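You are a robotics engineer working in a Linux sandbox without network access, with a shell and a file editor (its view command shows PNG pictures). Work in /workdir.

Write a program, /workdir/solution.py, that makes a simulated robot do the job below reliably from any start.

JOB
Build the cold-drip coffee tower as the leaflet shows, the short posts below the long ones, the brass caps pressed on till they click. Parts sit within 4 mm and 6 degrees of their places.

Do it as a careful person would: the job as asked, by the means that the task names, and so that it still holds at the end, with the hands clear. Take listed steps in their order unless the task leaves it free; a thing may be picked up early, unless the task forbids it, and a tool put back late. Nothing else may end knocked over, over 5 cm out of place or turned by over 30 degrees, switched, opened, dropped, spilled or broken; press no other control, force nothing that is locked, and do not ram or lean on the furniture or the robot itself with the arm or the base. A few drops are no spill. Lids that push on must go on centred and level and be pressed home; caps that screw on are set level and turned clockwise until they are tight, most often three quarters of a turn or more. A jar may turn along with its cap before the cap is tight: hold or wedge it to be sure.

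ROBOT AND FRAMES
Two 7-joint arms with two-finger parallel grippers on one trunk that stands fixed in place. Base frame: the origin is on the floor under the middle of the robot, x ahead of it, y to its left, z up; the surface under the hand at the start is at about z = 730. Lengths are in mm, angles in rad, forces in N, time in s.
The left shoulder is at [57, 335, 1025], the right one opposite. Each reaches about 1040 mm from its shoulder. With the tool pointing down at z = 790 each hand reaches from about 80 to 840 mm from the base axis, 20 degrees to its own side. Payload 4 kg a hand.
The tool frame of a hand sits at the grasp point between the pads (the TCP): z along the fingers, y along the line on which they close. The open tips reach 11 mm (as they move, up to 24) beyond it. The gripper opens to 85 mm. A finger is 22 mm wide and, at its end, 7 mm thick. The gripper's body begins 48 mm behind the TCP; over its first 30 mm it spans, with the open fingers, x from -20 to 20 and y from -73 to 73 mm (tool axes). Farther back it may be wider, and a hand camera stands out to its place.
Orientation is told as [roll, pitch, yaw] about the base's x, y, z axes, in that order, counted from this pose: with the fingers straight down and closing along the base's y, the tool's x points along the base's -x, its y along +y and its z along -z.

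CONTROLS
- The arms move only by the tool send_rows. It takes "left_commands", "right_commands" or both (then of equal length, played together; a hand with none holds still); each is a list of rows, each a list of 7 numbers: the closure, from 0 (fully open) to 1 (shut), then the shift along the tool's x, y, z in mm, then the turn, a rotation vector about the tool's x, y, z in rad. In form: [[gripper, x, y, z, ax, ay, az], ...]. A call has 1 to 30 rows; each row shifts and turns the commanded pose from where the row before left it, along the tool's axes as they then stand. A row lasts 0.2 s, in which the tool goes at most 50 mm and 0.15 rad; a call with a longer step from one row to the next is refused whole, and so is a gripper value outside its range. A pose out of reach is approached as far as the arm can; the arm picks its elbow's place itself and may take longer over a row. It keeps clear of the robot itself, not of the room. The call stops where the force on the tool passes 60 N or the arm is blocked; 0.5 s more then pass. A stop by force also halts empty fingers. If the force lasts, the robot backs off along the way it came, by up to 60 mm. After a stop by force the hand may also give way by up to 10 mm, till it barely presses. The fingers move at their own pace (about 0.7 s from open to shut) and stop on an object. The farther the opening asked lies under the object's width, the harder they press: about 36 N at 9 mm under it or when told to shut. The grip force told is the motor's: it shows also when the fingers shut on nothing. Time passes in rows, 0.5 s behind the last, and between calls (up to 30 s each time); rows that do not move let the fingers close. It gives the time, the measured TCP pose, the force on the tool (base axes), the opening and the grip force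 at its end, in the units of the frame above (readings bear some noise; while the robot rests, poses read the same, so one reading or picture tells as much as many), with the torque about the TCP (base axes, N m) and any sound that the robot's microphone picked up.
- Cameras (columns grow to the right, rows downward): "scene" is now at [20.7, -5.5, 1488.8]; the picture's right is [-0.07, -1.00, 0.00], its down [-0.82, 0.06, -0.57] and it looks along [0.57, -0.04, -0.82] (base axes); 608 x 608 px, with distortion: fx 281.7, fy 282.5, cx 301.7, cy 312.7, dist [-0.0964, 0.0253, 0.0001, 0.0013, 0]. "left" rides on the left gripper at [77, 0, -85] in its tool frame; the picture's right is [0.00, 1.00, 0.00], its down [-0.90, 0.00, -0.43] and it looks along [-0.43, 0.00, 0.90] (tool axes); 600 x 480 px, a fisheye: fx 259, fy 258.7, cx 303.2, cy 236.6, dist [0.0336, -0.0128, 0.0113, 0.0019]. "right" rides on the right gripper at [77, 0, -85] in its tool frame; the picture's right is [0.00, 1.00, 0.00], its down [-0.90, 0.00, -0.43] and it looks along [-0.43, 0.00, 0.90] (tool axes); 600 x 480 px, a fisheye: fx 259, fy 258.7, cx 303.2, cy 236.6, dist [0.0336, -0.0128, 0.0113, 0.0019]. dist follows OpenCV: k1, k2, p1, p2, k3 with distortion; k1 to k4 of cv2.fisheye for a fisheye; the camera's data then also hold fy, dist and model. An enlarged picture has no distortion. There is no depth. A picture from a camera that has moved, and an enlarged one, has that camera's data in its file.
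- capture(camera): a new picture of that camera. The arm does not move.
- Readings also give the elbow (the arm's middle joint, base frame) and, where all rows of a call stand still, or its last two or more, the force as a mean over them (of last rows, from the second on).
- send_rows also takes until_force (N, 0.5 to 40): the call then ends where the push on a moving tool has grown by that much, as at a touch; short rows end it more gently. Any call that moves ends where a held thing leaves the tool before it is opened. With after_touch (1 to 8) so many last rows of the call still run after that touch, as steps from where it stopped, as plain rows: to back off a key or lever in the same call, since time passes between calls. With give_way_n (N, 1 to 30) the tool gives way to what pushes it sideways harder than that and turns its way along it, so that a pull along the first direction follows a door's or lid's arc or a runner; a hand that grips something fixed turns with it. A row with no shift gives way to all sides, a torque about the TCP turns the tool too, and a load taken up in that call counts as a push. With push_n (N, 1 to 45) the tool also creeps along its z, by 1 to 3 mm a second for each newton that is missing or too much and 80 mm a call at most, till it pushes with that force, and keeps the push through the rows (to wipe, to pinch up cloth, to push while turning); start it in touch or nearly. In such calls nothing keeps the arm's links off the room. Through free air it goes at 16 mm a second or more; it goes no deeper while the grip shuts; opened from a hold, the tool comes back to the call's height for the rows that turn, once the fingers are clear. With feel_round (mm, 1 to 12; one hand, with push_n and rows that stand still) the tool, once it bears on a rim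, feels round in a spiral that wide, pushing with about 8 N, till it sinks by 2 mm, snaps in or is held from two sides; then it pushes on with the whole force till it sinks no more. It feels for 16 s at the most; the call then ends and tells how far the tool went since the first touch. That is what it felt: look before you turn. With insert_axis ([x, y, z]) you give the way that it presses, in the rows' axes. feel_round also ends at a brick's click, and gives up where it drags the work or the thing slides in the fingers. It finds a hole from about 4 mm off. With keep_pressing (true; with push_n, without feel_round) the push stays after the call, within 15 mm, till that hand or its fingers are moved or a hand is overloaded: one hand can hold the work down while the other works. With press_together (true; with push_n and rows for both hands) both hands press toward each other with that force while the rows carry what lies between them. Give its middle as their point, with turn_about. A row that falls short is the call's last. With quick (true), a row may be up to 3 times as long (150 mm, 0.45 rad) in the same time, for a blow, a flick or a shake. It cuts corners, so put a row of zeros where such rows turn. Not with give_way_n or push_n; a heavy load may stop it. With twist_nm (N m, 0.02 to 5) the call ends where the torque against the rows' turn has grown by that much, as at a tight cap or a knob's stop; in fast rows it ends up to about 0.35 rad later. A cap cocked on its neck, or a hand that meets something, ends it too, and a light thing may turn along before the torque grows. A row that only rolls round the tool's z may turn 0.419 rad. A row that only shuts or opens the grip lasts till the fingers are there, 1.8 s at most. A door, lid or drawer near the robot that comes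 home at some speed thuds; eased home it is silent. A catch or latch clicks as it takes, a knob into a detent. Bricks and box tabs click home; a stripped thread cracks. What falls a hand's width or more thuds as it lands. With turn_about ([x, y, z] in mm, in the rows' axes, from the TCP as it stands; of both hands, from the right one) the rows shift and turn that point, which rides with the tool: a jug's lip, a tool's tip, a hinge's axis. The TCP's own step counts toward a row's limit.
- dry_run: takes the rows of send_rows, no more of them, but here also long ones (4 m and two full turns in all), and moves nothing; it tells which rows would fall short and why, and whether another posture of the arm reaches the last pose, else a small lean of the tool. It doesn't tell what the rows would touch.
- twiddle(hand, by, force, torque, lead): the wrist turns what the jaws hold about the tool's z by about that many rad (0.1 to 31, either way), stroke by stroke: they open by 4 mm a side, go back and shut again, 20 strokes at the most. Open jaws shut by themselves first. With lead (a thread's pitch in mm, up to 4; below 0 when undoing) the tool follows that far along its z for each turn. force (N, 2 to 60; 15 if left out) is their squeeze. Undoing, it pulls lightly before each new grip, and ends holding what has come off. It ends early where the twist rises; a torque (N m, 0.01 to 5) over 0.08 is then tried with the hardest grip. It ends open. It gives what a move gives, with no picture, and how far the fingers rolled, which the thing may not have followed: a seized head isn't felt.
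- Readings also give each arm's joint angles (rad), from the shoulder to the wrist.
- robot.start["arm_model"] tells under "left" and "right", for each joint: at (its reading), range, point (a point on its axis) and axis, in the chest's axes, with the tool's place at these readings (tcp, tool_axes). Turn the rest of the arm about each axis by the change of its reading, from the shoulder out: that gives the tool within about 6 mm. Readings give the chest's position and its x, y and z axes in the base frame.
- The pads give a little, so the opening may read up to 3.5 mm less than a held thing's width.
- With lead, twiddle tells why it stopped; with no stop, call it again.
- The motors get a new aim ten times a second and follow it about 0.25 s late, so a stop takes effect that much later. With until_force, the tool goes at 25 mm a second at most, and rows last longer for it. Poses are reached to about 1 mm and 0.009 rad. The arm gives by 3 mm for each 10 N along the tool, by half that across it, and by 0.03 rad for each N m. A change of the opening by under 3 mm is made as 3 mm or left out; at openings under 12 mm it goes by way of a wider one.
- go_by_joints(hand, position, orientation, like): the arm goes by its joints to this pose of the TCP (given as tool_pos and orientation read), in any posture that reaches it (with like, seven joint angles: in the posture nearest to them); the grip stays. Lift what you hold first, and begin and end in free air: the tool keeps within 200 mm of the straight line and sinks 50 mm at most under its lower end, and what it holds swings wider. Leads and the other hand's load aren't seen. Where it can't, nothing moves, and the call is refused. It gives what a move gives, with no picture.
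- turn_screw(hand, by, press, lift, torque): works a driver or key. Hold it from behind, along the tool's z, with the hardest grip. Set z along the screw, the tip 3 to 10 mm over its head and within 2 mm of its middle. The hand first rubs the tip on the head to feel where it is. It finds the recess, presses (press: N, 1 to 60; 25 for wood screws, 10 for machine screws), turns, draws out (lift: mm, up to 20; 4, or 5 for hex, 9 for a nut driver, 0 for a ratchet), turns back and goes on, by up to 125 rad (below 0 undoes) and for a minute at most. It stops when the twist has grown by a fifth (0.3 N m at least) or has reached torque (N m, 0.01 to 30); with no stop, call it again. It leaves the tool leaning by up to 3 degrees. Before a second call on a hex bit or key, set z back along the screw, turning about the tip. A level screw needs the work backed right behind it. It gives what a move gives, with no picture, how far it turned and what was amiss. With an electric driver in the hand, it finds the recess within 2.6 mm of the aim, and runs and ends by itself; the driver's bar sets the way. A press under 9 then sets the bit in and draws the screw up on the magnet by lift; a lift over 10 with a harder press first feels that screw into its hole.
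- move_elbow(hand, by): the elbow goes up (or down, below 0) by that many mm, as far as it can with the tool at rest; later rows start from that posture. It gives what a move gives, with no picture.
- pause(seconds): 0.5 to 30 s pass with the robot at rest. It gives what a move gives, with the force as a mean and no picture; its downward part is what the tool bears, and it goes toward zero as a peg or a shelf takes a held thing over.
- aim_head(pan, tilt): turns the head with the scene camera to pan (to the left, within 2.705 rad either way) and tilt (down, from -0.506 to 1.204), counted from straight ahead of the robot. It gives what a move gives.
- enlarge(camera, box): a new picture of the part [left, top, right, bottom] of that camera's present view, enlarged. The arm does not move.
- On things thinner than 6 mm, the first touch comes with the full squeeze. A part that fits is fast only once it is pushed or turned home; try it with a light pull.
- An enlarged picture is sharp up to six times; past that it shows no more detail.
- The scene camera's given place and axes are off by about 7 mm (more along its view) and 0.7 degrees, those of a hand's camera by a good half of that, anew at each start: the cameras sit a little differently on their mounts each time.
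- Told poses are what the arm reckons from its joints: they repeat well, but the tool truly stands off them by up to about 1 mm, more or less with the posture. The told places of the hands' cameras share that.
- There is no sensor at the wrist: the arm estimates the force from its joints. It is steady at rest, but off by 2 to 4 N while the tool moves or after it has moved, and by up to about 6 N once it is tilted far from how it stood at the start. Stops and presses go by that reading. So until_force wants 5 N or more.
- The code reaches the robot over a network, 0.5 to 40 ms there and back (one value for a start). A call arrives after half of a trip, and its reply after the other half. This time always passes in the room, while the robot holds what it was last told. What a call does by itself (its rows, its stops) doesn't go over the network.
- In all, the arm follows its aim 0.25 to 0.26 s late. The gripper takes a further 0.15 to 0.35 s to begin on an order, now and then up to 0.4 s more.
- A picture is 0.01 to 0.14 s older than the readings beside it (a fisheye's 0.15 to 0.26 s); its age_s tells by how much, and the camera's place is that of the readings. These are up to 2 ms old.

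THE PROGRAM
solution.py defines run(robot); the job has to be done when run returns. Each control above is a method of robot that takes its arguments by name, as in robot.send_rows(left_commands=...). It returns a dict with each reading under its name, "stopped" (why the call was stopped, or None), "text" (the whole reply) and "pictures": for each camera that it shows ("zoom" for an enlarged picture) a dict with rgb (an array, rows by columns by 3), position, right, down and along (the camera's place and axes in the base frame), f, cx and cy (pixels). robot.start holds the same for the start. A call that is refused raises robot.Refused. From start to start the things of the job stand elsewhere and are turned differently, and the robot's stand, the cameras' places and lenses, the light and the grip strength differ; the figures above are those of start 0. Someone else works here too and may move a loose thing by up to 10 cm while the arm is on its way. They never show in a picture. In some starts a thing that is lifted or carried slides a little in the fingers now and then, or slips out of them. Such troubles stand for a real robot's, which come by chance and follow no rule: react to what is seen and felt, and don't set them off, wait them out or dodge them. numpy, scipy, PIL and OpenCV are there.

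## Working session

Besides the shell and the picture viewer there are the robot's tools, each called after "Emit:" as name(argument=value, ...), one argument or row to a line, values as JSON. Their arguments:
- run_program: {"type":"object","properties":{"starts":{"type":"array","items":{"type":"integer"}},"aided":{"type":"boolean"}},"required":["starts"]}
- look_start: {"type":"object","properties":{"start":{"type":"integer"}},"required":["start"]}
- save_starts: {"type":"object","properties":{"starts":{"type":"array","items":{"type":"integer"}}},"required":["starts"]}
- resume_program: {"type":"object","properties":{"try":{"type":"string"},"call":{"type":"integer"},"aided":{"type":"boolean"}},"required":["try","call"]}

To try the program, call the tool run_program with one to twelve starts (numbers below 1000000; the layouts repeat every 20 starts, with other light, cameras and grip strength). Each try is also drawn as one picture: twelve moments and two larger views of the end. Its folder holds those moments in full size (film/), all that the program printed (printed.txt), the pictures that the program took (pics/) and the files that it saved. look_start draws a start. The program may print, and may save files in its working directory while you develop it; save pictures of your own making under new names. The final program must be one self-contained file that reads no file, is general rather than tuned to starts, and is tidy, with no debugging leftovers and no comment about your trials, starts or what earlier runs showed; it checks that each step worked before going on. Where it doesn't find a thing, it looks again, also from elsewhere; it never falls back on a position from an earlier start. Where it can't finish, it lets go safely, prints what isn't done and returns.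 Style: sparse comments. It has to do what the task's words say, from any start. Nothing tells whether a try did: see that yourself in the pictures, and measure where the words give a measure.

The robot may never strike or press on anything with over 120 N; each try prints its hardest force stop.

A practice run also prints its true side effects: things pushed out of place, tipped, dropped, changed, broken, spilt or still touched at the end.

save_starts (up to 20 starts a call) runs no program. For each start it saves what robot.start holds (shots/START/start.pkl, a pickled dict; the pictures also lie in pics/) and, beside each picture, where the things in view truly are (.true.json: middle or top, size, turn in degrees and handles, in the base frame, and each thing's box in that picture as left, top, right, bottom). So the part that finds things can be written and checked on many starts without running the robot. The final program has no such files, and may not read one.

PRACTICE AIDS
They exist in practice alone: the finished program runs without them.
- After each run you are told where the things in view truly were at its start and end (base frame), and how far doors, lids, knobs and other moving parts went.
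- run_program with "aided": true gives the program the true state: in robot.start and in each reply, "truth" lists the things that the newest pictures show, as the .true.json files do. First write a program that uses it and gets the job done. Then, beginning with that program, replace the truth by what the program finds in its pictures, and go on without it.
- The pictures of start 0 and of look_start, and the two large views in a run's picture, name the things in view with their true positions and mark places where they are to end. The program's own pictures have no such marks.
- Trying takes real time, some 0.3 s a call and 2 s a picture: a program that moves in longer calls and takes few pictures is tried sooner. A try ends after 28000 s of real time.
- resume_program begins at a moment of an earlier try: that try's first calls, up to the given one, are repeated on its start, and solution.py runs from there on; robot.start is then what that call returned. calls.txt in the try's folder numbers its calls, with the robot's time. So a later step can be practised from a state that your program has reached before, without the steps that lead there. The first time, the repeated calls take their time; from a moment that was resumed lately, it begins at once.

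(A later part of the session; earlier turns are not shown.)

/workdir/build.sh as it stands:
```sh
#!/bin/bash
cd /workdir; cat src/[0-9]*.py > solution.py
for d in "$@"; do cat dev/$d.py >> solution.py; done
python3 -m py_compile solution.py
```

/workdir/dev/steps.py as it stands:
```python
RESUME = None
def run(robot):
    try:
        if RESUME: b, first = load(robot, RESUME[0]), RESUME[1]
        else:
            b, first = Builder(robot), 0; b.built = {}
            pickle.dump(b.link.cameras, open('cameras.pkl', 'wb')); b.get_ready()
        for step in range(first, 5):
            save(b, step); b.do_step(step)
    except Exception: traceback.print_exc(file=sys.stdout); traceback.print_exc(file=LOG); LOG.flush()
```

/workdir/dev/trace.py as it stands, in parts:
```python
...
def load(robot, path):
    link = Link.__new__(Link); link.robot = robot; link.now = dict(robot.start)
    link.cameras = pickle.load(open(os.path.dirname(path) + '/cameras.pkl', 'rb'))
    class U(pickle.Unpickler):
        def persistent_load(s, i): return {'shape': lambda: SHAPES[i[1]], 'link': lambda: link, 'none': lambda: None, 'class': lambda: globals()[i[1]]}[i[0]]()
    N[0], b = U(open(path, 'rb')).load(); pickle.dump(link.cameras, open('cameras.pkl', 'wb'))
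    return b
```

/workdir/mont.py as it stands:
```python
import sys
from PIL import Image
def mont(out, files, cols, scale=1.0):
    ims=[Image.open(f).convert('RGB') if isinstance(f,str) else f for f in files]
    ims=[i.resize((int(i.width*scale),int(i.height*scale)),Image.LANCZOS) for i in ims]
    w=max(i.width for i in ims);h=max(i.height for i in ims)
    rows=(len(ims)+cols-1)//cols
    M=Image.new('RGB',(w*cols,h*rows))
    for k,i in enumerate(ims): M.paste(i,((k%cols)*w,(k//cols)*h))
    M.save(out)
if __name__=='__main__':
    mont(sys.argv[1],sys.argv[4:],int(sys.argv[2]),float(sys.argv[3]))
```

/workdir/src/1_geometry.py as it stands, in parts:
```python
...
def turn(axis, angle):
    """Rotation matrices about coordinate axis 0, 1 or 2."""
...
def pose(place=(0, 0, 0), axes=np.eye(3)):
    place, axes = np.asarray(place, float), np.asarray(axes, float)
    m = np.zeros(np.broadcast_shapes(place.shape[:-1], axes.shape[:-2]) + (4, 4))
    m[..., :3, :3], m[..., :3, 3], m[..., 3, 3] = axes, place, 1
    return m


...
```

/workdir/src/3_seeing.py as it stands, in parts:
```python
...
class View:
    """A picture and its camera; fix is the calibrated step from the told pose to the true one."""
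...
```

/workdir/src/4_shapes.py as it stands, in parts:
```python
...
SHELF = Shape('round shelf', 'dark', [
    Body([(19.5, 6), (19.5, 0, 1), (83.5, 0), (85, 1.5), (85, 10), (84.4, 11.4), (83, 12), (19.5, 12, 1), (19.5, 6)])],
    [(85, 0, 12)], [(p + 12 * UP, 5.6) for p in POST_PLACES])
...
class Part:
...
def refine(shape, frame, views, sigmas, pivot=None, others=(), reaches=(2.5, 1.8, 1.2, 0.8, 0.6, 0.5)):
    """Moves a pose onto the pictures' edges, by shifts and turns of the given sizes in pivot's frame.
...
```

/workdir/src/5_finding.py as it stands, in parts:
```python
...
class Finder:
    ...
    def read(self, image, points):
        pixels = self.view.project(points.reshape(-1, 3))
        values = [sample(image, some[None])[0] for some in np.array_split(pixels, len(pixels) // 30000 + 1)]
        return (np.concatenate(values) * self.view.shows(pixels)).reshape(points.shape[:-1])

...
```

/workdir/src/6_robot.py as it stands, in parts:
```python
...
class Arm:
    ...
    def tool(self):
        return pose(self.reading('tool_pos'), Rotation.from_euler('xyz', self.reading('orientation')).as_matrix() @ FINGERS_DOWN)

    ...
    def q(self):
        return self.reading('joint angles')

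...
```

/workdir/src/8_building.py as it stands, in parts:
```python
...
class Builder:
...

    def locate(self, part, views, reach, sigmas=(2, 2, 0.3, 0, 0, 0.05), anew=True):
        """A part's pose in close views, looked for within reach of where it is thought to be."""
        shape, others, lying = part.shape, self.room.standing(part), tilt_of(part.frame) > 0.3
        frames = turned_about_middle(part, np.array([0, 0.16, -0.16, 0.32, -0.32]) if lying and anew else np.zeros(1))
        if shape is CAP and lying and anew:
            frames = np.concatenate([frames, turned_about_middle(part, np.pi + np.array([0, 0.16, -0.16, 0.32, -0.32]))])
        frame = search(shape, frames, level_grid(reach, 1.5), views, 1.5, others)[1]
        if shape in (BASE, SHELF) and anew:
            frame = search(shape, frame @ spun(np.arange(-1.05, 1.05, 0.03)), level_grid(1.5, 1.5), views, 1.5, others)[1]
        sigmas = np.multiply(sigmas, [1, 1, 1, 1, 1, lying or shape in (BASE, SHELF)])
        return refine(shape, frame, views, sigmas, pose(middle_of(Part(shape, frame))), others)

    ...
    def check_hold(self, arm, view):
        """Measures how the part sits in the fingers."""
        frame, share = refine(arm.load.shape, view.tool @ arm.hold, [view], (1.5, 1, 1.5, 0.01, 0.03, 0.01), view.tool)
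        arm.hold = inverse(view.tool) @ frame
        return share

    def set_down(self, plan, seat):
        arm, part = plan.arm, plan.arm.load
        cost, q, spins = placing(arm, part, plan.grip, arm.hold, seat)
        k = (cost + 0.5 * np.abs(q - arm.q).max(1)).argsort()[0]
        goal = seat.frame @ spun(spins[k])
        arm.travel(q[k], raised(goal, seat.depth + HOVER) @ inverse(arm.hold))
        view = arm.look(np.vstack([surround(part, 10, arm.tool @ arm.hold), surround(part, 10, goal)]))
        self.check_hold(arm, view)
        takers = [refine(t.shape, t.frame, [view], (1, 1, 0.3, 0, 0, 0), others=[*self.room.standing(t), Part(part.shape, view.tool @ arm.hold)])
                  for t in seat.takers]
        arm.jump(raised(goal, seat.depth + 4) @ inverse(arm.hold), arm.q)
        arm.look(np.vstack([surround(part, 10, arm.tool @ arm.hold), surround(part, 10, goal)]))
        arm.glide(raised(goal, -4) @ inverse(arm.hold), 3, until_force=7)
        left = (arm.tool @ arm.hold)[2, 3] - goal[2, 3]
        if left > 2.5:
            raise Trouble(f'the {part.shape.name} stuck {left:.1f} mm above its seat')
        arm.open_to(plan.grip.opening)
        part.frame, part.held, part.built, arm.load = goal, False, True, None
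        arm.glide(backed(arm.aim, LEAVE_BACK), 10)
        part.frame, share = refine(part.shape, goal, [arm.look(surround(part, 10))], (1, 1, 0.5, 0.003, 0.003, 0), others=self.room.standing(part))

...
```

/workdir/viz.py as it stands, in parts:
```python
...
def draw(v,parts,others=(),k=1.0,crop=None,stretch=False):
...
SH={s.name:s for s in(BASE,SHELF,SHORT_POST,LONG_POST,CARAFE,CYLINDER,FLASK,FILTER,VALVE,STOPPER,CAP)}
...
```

```bash
cd /workdir; cut -c1-190 runs/009_start0/log.txt; tail -3 runs/009_start0/calls.txt
cat > show.py <<'E'
"""show.py RUN n n n ... : draws the fits on those views (n+ = no overlay)"""
from viz import *
import sys,glob
def items(f):
    with open(f,'rb') as g:
        while True:
            try: yield pickle.load(g)
            except EOFError: return
def rundir(r): return sorted(glob.glob('/workdir/runs/%s*'%r))[-1]
def views(r):
    out={}
    for d in items(rundir(r)+'/views.pkl'): out[d['n']]=d
    return out
def view(d):
    p=dict(d['pic']);p['rgb']=cv2.imdecode(p['rgb'],1);v=View(p,d['fix'],d['balls'].astype(float));v.tool=d['tool'];v.parts=[Part(SH[n],f) for n,f in d['parts']];return v
if __name__=='__main__':
    V=views(sys.argv[1]);F=list(items(rundir(sys.argv[1])+'/fits.pkl'));ims=[]
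    for a in sys.argv[2:]:
        n=int(a.strip('+'));v=view(V[n]);ps=[Part(SH[f[1]],f[3]) for f in F if n in f[0]] if '+' not in a else []
        oth=[p for p in v.parts if not any(q.shape is p.shape and np.linalg.norm(q.frame[:3,3]-p.frame[:3,3])<30 for q in ps)]
        ims.append(draw(v,ps,oth+ps,stretch=True))
    mont('my/a.png',ims,min(3,len(ims)))
E
```

```text
  #1 t5 l joints at [ 701.7  458.8 1305.9] F [ 0.6 -2.5 -0.6] gap 85.2 g 0.2  
  #2 t9 r joints at [ 713.6 -296.4 1305.9] F [ 0.9  1.2 -2.7] gap 85.2 g 0.0  
    fit [0] tower base [649.24 -36.92 730.  ] moved [-0.26 -0.42  0.  ] rot [ 0.   0.  -0.3] share 0.71
    fit [0] round shelf [ 686.66 -245.48  730.  ] moved [-0.34  0.02  0.  ] rot [ 0.   0.  -0.6] share 0.83
    fit [0] round shelf [718.09 180.06 730.  ] moved [ 0.09 -0.94  0.  ] rot [0.  0.  0.8] share 0.63
  #12 t25 l joints at [547.7  27.1 995.8] F [1.4 0.9 1.8] gap 85.2 g 0.1  
    fit [14] tower base [641.38 -48.2  724.28] moved [ 1.88 -1.7  -5.72] rot [-0.2 -0.3 -0.3] share 0.91
    fit [15] round shelf [ 677.92 -256.11  726.21] moved [ 0.92 -3.61 -3.79] rot [-0.3 -0.4 -0.6] share 0.89
    fit [16] round shelf [707.41 166.53 724.15] moved [ 2.41  3.03 -5.85] rot [-0.3 -0.4 -0.8] share 0.95
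  #17 t29 l joints at [604.5 -24.  892.4] F [-0.2  0.1  0.8] gap 85.2 g 0.0  
    fit [19] tower base [639.91 -46.55 723.77] moved [ 1.54  0.16 -6.23] rot [-0.4 -0.4 -0. ] share 0.93
    fit [20] round shelf [705.97 167.94 723.54] moved [ 3.06  5.91 -6.46] rot [-0.4 -0.4  0.1] share 0.97
  #21 t36 l joints at [604.2 -24.3 913. ] F [-0.1  0.   1.1] gap 85.2 g 0.0  
    fit [23] tower base [642.45 -46.91 724.57] moved [ 1.07 -1.71 -5.43] rot [ 0.4 -0.4  0.2] share 0.88
    fit [24] round shelf [ 679.77 -254.52  724.22] moved [ 1.84 -5.91 -5.78] rot [ 0.1 -0.4  0.3] share 0.87
  #25 t47 l joints at [604.4 -24.1 913.3] F [ 1.6 -0.6  0.3] gap 85.2 g 0.0  
    fit [27] tower base [640.03 -44.02 723.45] moved [ 3.16 -0.32 -6.55] rot [-0.4  0.4 -0.1] share 0.90
    fit [28] round shelf [706.37 170.35 722.35] moved [ 6.46  5.31 -7.65] rot [-0.3  0.3 -0.1] share 0.86
  #29 t51 l joints at [606.9  35.9 934.3] F [-0.1 -0.8 -0.1] gap 85.2 g 0.0  
    fit [31] tower base [639.34 -47.92 724.23] moved [ 0.96 -1.22 -5.77] rot [-0.4 -0.2  0. ] share 0.94
    fit [32] round shelf [ 676.13 -255.78  726.56] moved [ 1.2  -2.68 -3.44] rot [-0.5 -0.2  0.3] share 0.90
    fit [33] round shelf [703.56 166.37 728.48] moved [ 0.64 -0.16 -1.52] rot [0.  0.2 0.9] share 0.63
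CAL [-1.26 -0.23 -5.85] [-0.43 -0.12  0.  ] err 0.15 12 [('tower base', array([639.73, -44.37]), np.float64(-0.3)), ('round shelf', array([ 676.53, -252.22]), np.float64(98.1)), ('round shel
CAL [ 2.72 12.03 -0.08] [ 0.21  0.31 -0.16] err 0.24 3 [('tower base', array([638.75, -44.37]), np.float64(-0.3)), ('round shelf', array([ 676.53, -252.22]), np.float64(98.1)), ('round shelf
  #34 t59 l joints at [ 701.3  459.8 1307.6] F [ 1.  -1.4  0.4] gap 85.2 g 0.1  
  #35 t65 r joints at [532.1 -98.5 966.3] F [ 0.8  1.2 -0.3] gap 85.2 g 0.1  
    fit [37] tower base [645.41 -43.27 732.74] moved [-0.82 -0.9   2.74] rot [-0.  -0.1  0.3] share 0.87
    fit [38] round shelf [ 683.2  -251.34  733.27] moved [-1.32  1.88  3.27] rot [ 0.  -0.2  0.4] share 0.90
    fit [39] round shelf [710.49 171.96 733.22] moved [-1.82 -3.25  3.22] rot [ 0.1 -0.2  0.3] share 0.88
  #40 t70 r joints at [605.6 -62.7 891.6] F [-0.1 -0.9  0.2] gap 85.2 g 0.1  
    fit [42] tower base [645.7  -42.96 731.6 ] moved [0.29 0.31 1.6 ] rot [ 0.1 -0.2  0. ] share 0.94
    fit [43] round shelf [ 683.56 -250.96  731.62] moved [-1.14  1.88  1.62] rot [ 0.  -0.2 -0. ] share 0.99
  #44 t77 r joints at [606.2 -62.6 913.2] F [ 0.7  0.2 -0.1] gap 85.2 g 0.0  
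    fit [46] tower base [638.56 -39.16 729.99] moved [ 0.65 -0.39 -0.01] rot [0.2 0.2 0.1] share 0.91
    fit [47] round shelf [ 676.53 -247.1   729.6 ] moved [ 0.83 -0.26 -0.4 ] rot [0.1 0.1 0.1] share 0.86
  #48 t88 r joints at [605.2 -62.7 913.8] F [ 0.3  0.6 -0.4] gap 85.2 g 0.0  
    fit [50] tower base [642.26 -50.72 729.14] moved [-0.15  0.05 -0.86] rot [-0.3 -0.1 -0.1] share 0.89
    fit [51] round shelf [707.71 164.53 728.44] moved [ 0.22  1.57 -1.56] rot [-0.  -0.1 -0. ] share 0.83
  #52 t100 r joints at [ 601.3 -122.3  889.5] F [ 0.5  0.3 -2. ] gap 85.2 g 0.1  
    fit [54] tower base [643.66 -41.17 733.09] moved [-0.25 -0.9   3.09] rot [ 0. -0.  0.] share 0.90
    fit [55] round shelf [ 682.38 -249.46  731.38] moved [-0.82  0.38  1.38] rot [-0.  -0.3 -0. ] share 0.75
    fit [56] round shelf [708.75 174.36 733.61] moved [-1.74 -5.1   3.61] rot [ 0.2 -0.1  0.1] share 0.83
CAL [-1.03  4.62  1.88] [-0.2  -0.02  0.22] err 0.10 12 [('tower base', array([640.2 , -44.91]), np.float64(-0.2)), ('round shelf', array([ 677.39, -253.24]), np.float64(98.3)), ('round shel
STATE 0 call 56
PLAN glass carafe [ 488. -208.  730.] right cost 6.0 w45 lean 30 head 135 [-0.04  0.8   0.    1.31 -0.35  1.44  2.51]
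  #57 t106 r joints at [ 521.2 -241.2  889.8] F [ 0.2  1.7 -1.8] gap 85.2 g 0.0  
  #58 t108 r rows1 [0. 0. 0.]  at [ 521.1 -241.2  889.8] F [ 0.1  1.7 -1.4] gap 59.2 g 0.1  
    fit [60] glass carafe [ 494.76 -209.25  730.76] moved [0.26 0.75 0.76] rot [0. 0. 0.] share 0.65
  #61 t110 r rows4 [-3.9  3.9 51.9]  at [ 507.5 -221.7  842.1] F [ 0.   1.  -0.2] gap 59.2 g 0.0  
    fit [63] glass carafe [ 494.8  -209.51  732.05] moved [ 0.04 -0.26  1.29] rot [0. 0. 0.] share 0.66
  #64 t113 r rows4 [ 0.5 -0.2 23.8] {'until_force': 8} at [ 498.8 -213.3  821.7] F [0.1 0.9 0.2] gap 59.2 g 0.2  
  #65 t114 r rows1 [0. 0. 0.]  at [ 498.8 -213.6  822.1] F [-0.5  0.6  0.9] gap 47.5 g 36.1  
    fit [67] glass carafe [ 495.66 -209.2   733.64] moved [0.86 0.31 1.6 ] rot [-0.3 -0.4 -0. ] share 0.79
  #68 t117 r rows8 [ 30.   0. -52.]  at [ 499.6 -213.6  882. ] F [-0.2  0.9 -0.9] gap 47.5 g 36.3  
    fit [70] glass carafe [ 495.91 -209.66  793.29] moved [ 0.02 -0.45 -0.04] rot [-0.2 -0.  -0. ] share 0.78
  #71 t121 r joints at [ 532.  -181.6  963.2] F [-0.9  2.7 -1.7] gap 47.5 g 35.6  
  #72 t123 r joints at [642.  -51.4 863.9] F [-0.2  0.7 -0.7] gap 47.5 g 35.6  
    fit [74] glass carafe [640.85 -44.55 775.44] moved [-0.15  0.47 -0.6 ] rot [ 0.5  0.2 -0. ] share 0.79
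    fit [74] tower base [640.49 -45.44 730.12] moved [ 0.28 -0.53  0.12] rot [ 0.  0. -0.] share 0.88
  #75 t125 r joints at [641.9 -51.1 847.2] F [-0.5  0.4 -1.2] gap 47.5 g 35.6  
  #78 t127 r rows5 [-6.  -0.1 10.4] {'until_force': 7} at [641.9 -50.9 842.2] F [-0.2  0.1  0.1] gap 47.5 g 36.1 stopped in row 5 (right hand): the force on the tool changed by as much as wa
Traceback (most recent call last):
  File "solution.py", line 1429, in run
    save(b, step); b.do_step(step)
                   ~~~~~~~~~^^^^^^
  File "solution.py", line 1351, in do_step
    self.set_down(self.take(part, seat), seat)
    ~~~~~~~~~~~~~^^^^^^^^^^^^^^^^^^^^^^^^^^^^^
  File "solution.py", line 1335, in set_down
    raise Trouble(f'the {part.shape.name} stuck {left:.1f} mm above its seat')
<run_path>.Trouble: the glass carafe stuck 3.0 mm above its seat
76 125.6 s pause
77 125.6 s enlarge
78 127.3 s send_rows
```

```bash
cd /workdir; python3 show.py 009 60 63 67 70 74 77+
```

```text
(no output)
```

View /workdir/my/a.png

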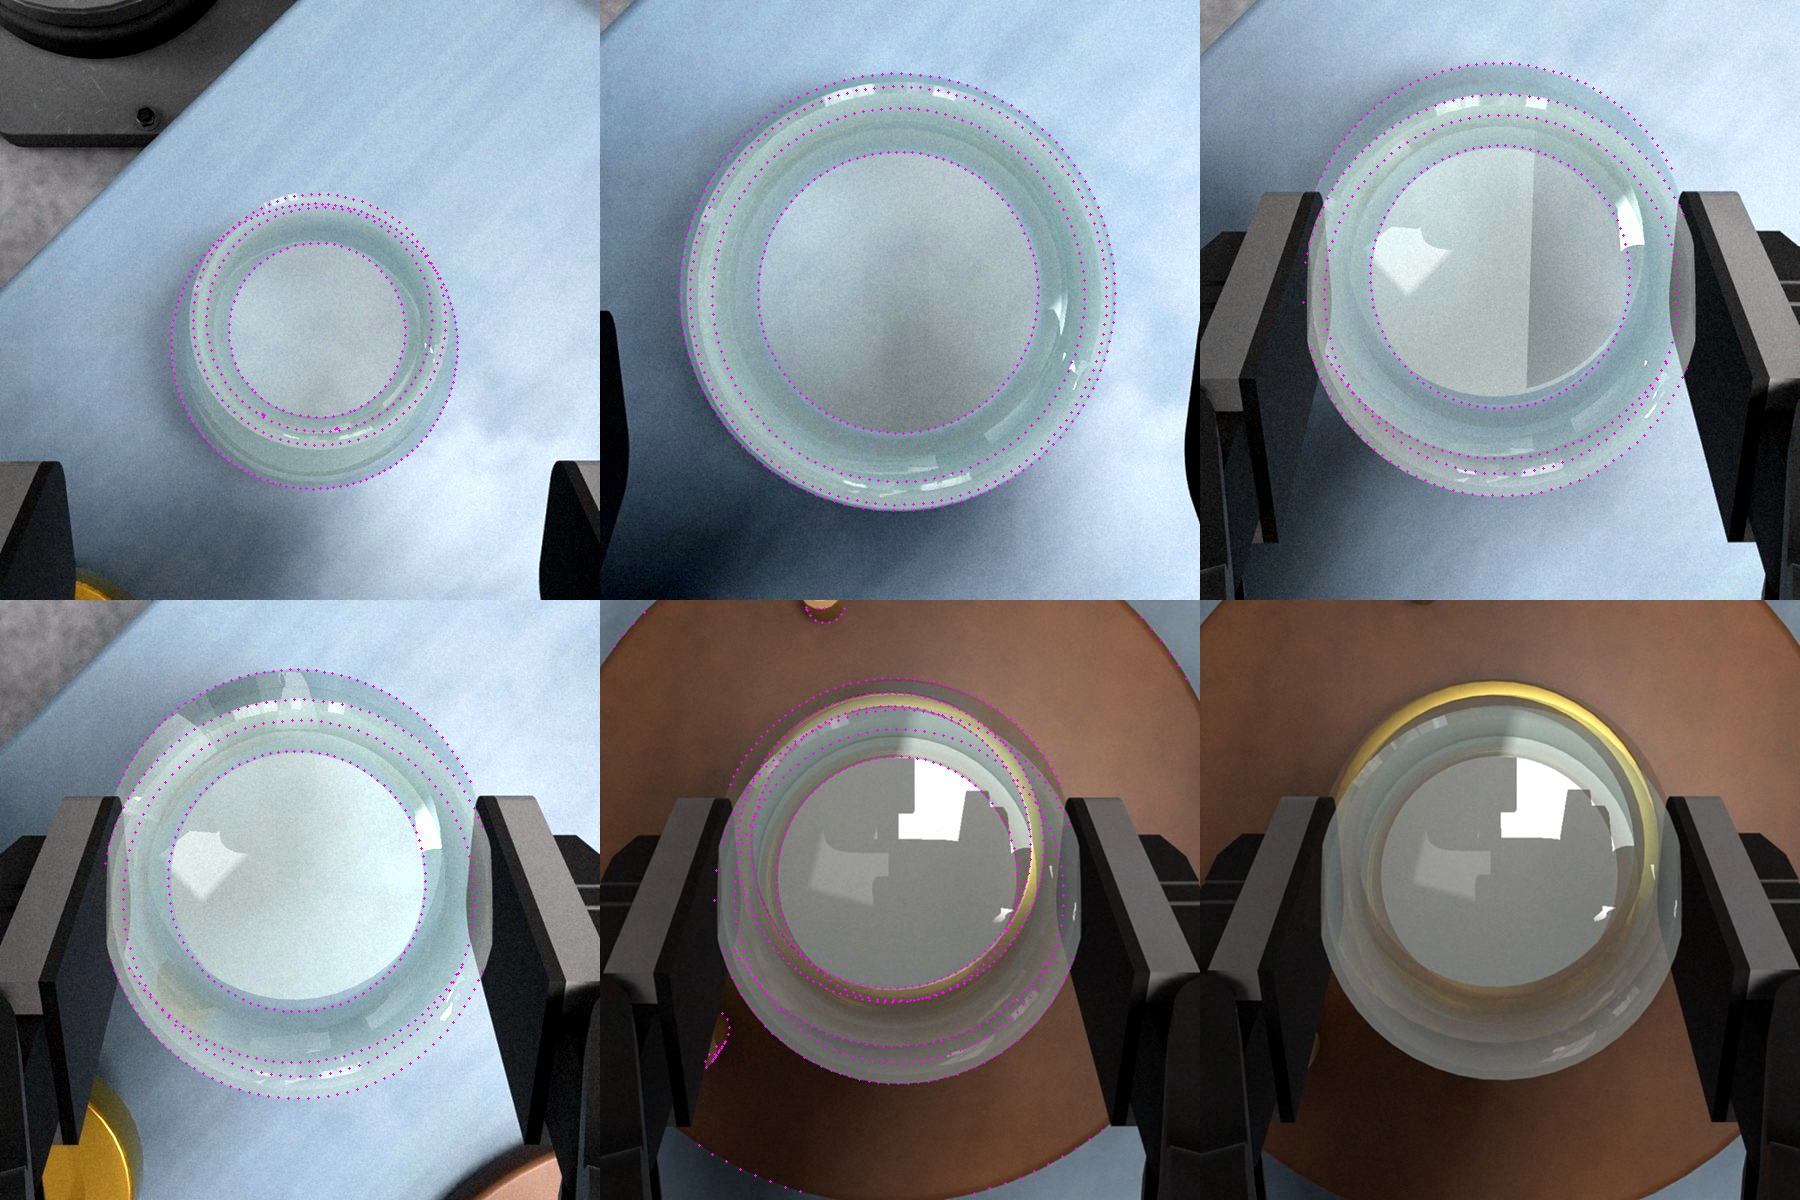

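```bash
cd /workdir; python3 - <<'E'
s=open('src/8_building.py').read()
s=s.replace("sigmas=(2, 2, 0.3, 0, 0, 0.05)","sigmas=(2, 2, 0, 0, 0, 0.05)")
s=s.replace("""        frame, share = refine(arm.load.shape, view.tool @ arm.hold, [view], (1.5, 1, 1.5, 0.01, 0.03, 0.01), view.tool)
""","""        closing = view.tool[:3, 1]
        pivot = pose(view.tool[:3, 3], turn(2, np.arctan2(-closing[0], closing[1])))
        frame, share = refine(arm.load.shape, view.tool @ arm.hold, [view], (1.5, 1, 0, 0.005, 0.01, 0.02 * (arm.load.shape is SHELF)), pivot)
""")
s=s.replace("(1, 1, 0.3, 0, 0, 0), others","(1, 1, 0, 0, 0, 0), others").replace("(1, 1, 0.5, 0.003, 0.003, 0)","(1, 1, 0, 0.002, 0.002, 0.01 * (part.shape is SHELF))")
open('src/8_building.py','w').write(s)
s=open('dev/steps.py').read()
s=s.replace("RESUME = None","RESUME = ('/workdir/runs/009_start0/state_0.pkl', 0)").replace("range(first, 5)","range(first, 11)")
open('dev/steps.py','w').write(s)
E
./build.sh trace steps
```

```text
(no output)
```

Emit:
resume_program(
  try="runs/009_start0",
  call=56,
)

```text
start 0: the program ran to its end; ended at 163 s after 50 calls; force stops 0; side effects: drip short3 is still touched; picture: runs/010_start0/film.png
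truly, at the start (base frame, mm): tower base middle [640.0, -45.0, 749.0], turned -90.0 degrees; glass carafe middle [494.0, -209.0, 773.0], turned -103.0 degrees; short post middle [478.0, 220.0, 808.0], turned -84.0 degrees; short post middle [484.0, 160.0, 808.0], turned -84.0 degrees; short post middle [491.0, 100.0, 808.0], turned -84.0 degrees; round shelf middle [705.0, 170.0, 736.0], turned -75.0 degrees; long post middle [537.0, 226.0, 828.0], turned -84.0 degrees; long post middle [544.0, 166.0, 828.0], turned -84.0 degrees; long post middle [551.0, 107.0, 828.0], turned -84.0 degrees; round shelf middle [678.0, -253.0, 736.0], turned -112.0 degrees; glass cylinder middle [480.0, -60.0, 775.0], turned 80.0 degrees; coffee filter middle [631.0, -492.0, 772.0], turned -9.0 degrees; drip valve middle [506.0, -307.0, 754.0], turned -166.0 degrees; water flask middle [687.0, -415.0, 811.0], turned -90.0 degrees; flask stopper middle [507.0, -396.0, 745.0], turned 8.0 degrees; brass cap middle [704.0, 313.0, 739.0], turned 169.0 degrees
truly, at the end (base frame, mm): tower base middle [640.0, -45.0, 749.0], turned -90.0 degrees; glass carafe middle [639.0, -44.0, 793.0], turned -134.0 degrees; short post middle [478.0, 220.0, 808.0], turned -84.0 degrees; short post middle [484.0, 160.0, 808.0], turned -84.0 degrees; short post middle [703.0, -45.0, 831.0], turned -104.0 degrees; round shelf middle [705.0, 170.0, 736.0], turned -75.0 degrees; long post middle [537.0, 226.0, 828.0], turned -84.0 degrees; long post middle [544.0, 166.0, 828.0], turned -84.0 degrees; long post middle [550.0, 107.0, 828.0], turned -84.0 degrees; round shelf middle [678.0, -253.0, 736.0], turned -112.0 degrees; glass cylinder middle [480.0, -60.0, 775.0], turned 80.0 degrees; coffee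 filter middle [631.0, -492.0, 772.0], turned -9.0 degrees; drip valve middle [506.0, -307.0, 754.0], turned -166.0 degrees; water flask middle [687.0, -415.0, 811.0], turned -90.0 degrees; flask stopper middle [507.0, -396.0, 745.0], turned 8.0 degrees; brass cap middle [704.0, 313.0, 739.0], turned 169.0 degrees
Traceback (most recent call last):
  File "solution.py", line 1431, in run
    save(b, step); b.do_step(step)
                   ~~~~~~~~~^^^^^^
  File "solution.py", line 1353, in do_step
    self.set_down(self.take(part, seat), seat)
    ~~~~~~~~~~~~~^^^^^^^^^^^^^^^^^^^^^^^^^^^^^
  File "solution.py", line 1337, in set_down
    raise Trouble(f'the {part.shape.name} stuck {left:.1f} mm above its seat')
<run_path>.Trouble: the short post stuck 17.1 mm above its seat
```

```bash
cd /workdir; tail -n +14 runs/010_start0/log.txt | cut -c1-170 | head -40;  python3 show.py 010 $(grep -o 'fit \[[0-9]*\] short' runs/010_start0/log.txt | grep -o '[0-9]*' | tr '\n' ' ') 105+
```

```text
  #72 t123 r joints at [642.  -50.2 866. ] F [ 0.2  0.5 -1.6] gap 47.5 g 35.5  
    fit [74] glass carafe [641.99 -45.56 776.14] moved [ 0.67 -1.3  -0.08] rot [-0.8 -0.3 -0. ] share 0.64
    fit [74] tower base [640.54 -45.1  730.  ] moved [ 0.34 -0.19  0.  ] rot [ 0.  0. -0.] share 0.86
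  #75 t125 r joints at [641.6 -50.6 848.3] F [ 0.   0.9 -1.6] gap 47.5 g 35.9  
  #78 t128 r rows5 [-6.  -0.  10.4] {'until_force': 7} at [641.3 -50.4 840.4] F [0.4 0.8 0.1] gap 47.5 g 35.8 stopped in row 5 (right hand): the force on the tool changed
  #79 t129 r rows1 [0. 0. 0.]  at [641.3 -50.4 840.4] F [0.1 0.7 0. ] gap 59.5 g 0.0  
  #80 t131 r rows6 [ -0.  -0. -60.]  at [649.  -79.  891.8] F [ 0.5  1.9 -0.3] gap 59.5 g 0.1  
    fit [82] glass carafe [640.37 -43.9  750.  ] moved [0.17 1.   0.  ] rot [ 0.1 -0.3 -0. ] share 0.66
STATE 1 call 82
PLAN short post [487. 102. 744.] left cost 2.6 w20 lean 35 head 20 [ 0.54  0.53 -0.59  2.03  1.18  0.99  0.88]
  #83 t136 r joints at [ 713.7 -296.2 1305.6] F [ 1.7  1.3 -1.8] gap 59.5 g 0.0  
  #84 t138 l joints at [ 671.9  472.5 1279. ] F [ 0.6 -2.2  1. ] gap 85.2 g 0.2  
  #85 t141 l joints at [437.8  83.7 900. ] F [ 1.9 -0.9  1.1] gap 85.2 g 0.1  
  #86 t143 l rows1 [0. 0. 0.]  at [438.   83.6 900.2] F [ 1.8 -0.9  1. ] gap 34.0 g 0.0  
    fit [88] short post [489.42  99.9  744.  ] moved [-0.09 -0.15  0.  ] rot [0. 0. 0.] share 0.81
  #89 t145 l rows4 [-1.8 -2.6 56.2]  at [470.3  93.4 854.9] F [-0.1 -0.8  1.4] gap 34.0 g 0.0  
    fit [91] short post [489.53 100.06 744.  ] moved [0.11 0.16 0.  ] rot [0. 0. 0.] share 0.80
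  #92 t148 l rows5 [-0.1  0.1 25.1] {'until_force': 8} at [483.8  98.  834.4] F [-1.1 -0.6  1.6] gap 34.0 g 0.1  
  #93 t149 l rows1 [0. 0. 0.]  at [483.8  98.  834.5] F [-1.  -0.7  1.8] gap 19.2 g 36.1  
    fit [95] short post [489.44 100.37 743.98] moved [-0.09  0.31 -0.02] rot [-0.1  0.2  0. ] share 0.70
  #96 t152 l rows8 [-34.4   0.  -49.1]  at [483.6  98.5 894. ] F [-0.5 -0.8  0.3] gap 19.2 g 35.4  
    fit [98] short post [489.13 100.46 803.29] moved [-0.16 -0.02 -0.05] rot [-0.2  0.4 -0. ] share 0.78
  #99 t156 l joints at [ 589.7  -60.5 1100.4] F [ 0.8 -0.5 -0.3] gap 19.2 g 36.0  
  #100 t158 l joints at [696.4 -45.1 879.8] F [-0.5 -0.8  0.6] gap 19.2 g 35.8  
    fit [102] short post [703.57 -45.21 789.49] moved [ 0.07  0.15 -0.08] rot [0.1 0.6 0. ] share 0.88
    fit [102] tower base [639.01 -44.19 730.  ] moved [-1.19  0.71  0.  ] rot [ 0.  0. -0.] share 0.69
  #103 t160 l joints at [695.8 -45.2 862. ] F [ 0.3 -0.2  2.8] gap 19.2 g 36.5  
  #106 t163 l rows9 [15.4  0.1 21. ] {'until_force': 7} at [695.4 -45.1 857. ] F [0.7 0.3 0.2] gap 19.2 g 35.9 stopped in row 6 (left hand): the force on the tool changed
Traceback (most recent call last):
  File "solution.py", line 1431, in run
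    save(b, step); b.do_step(step)
                   ~~~~~~~~~^^^^^^
  File "solution.py", line 1353, in do_step
    self.set_down(self.take(part, seat), seat)
    ~~~~~~~~~~~~~^^^^^^^^^^^^^^^^^^^^^^^^^^^^^
  File "solution.py", line 1337, in set_down
    raise Trouble(f'the {part.shape.name} stuck {left:.1f} mm above its seat')
<run_path>.Trouble: the short post stuck 17.1 mm above its seat
```

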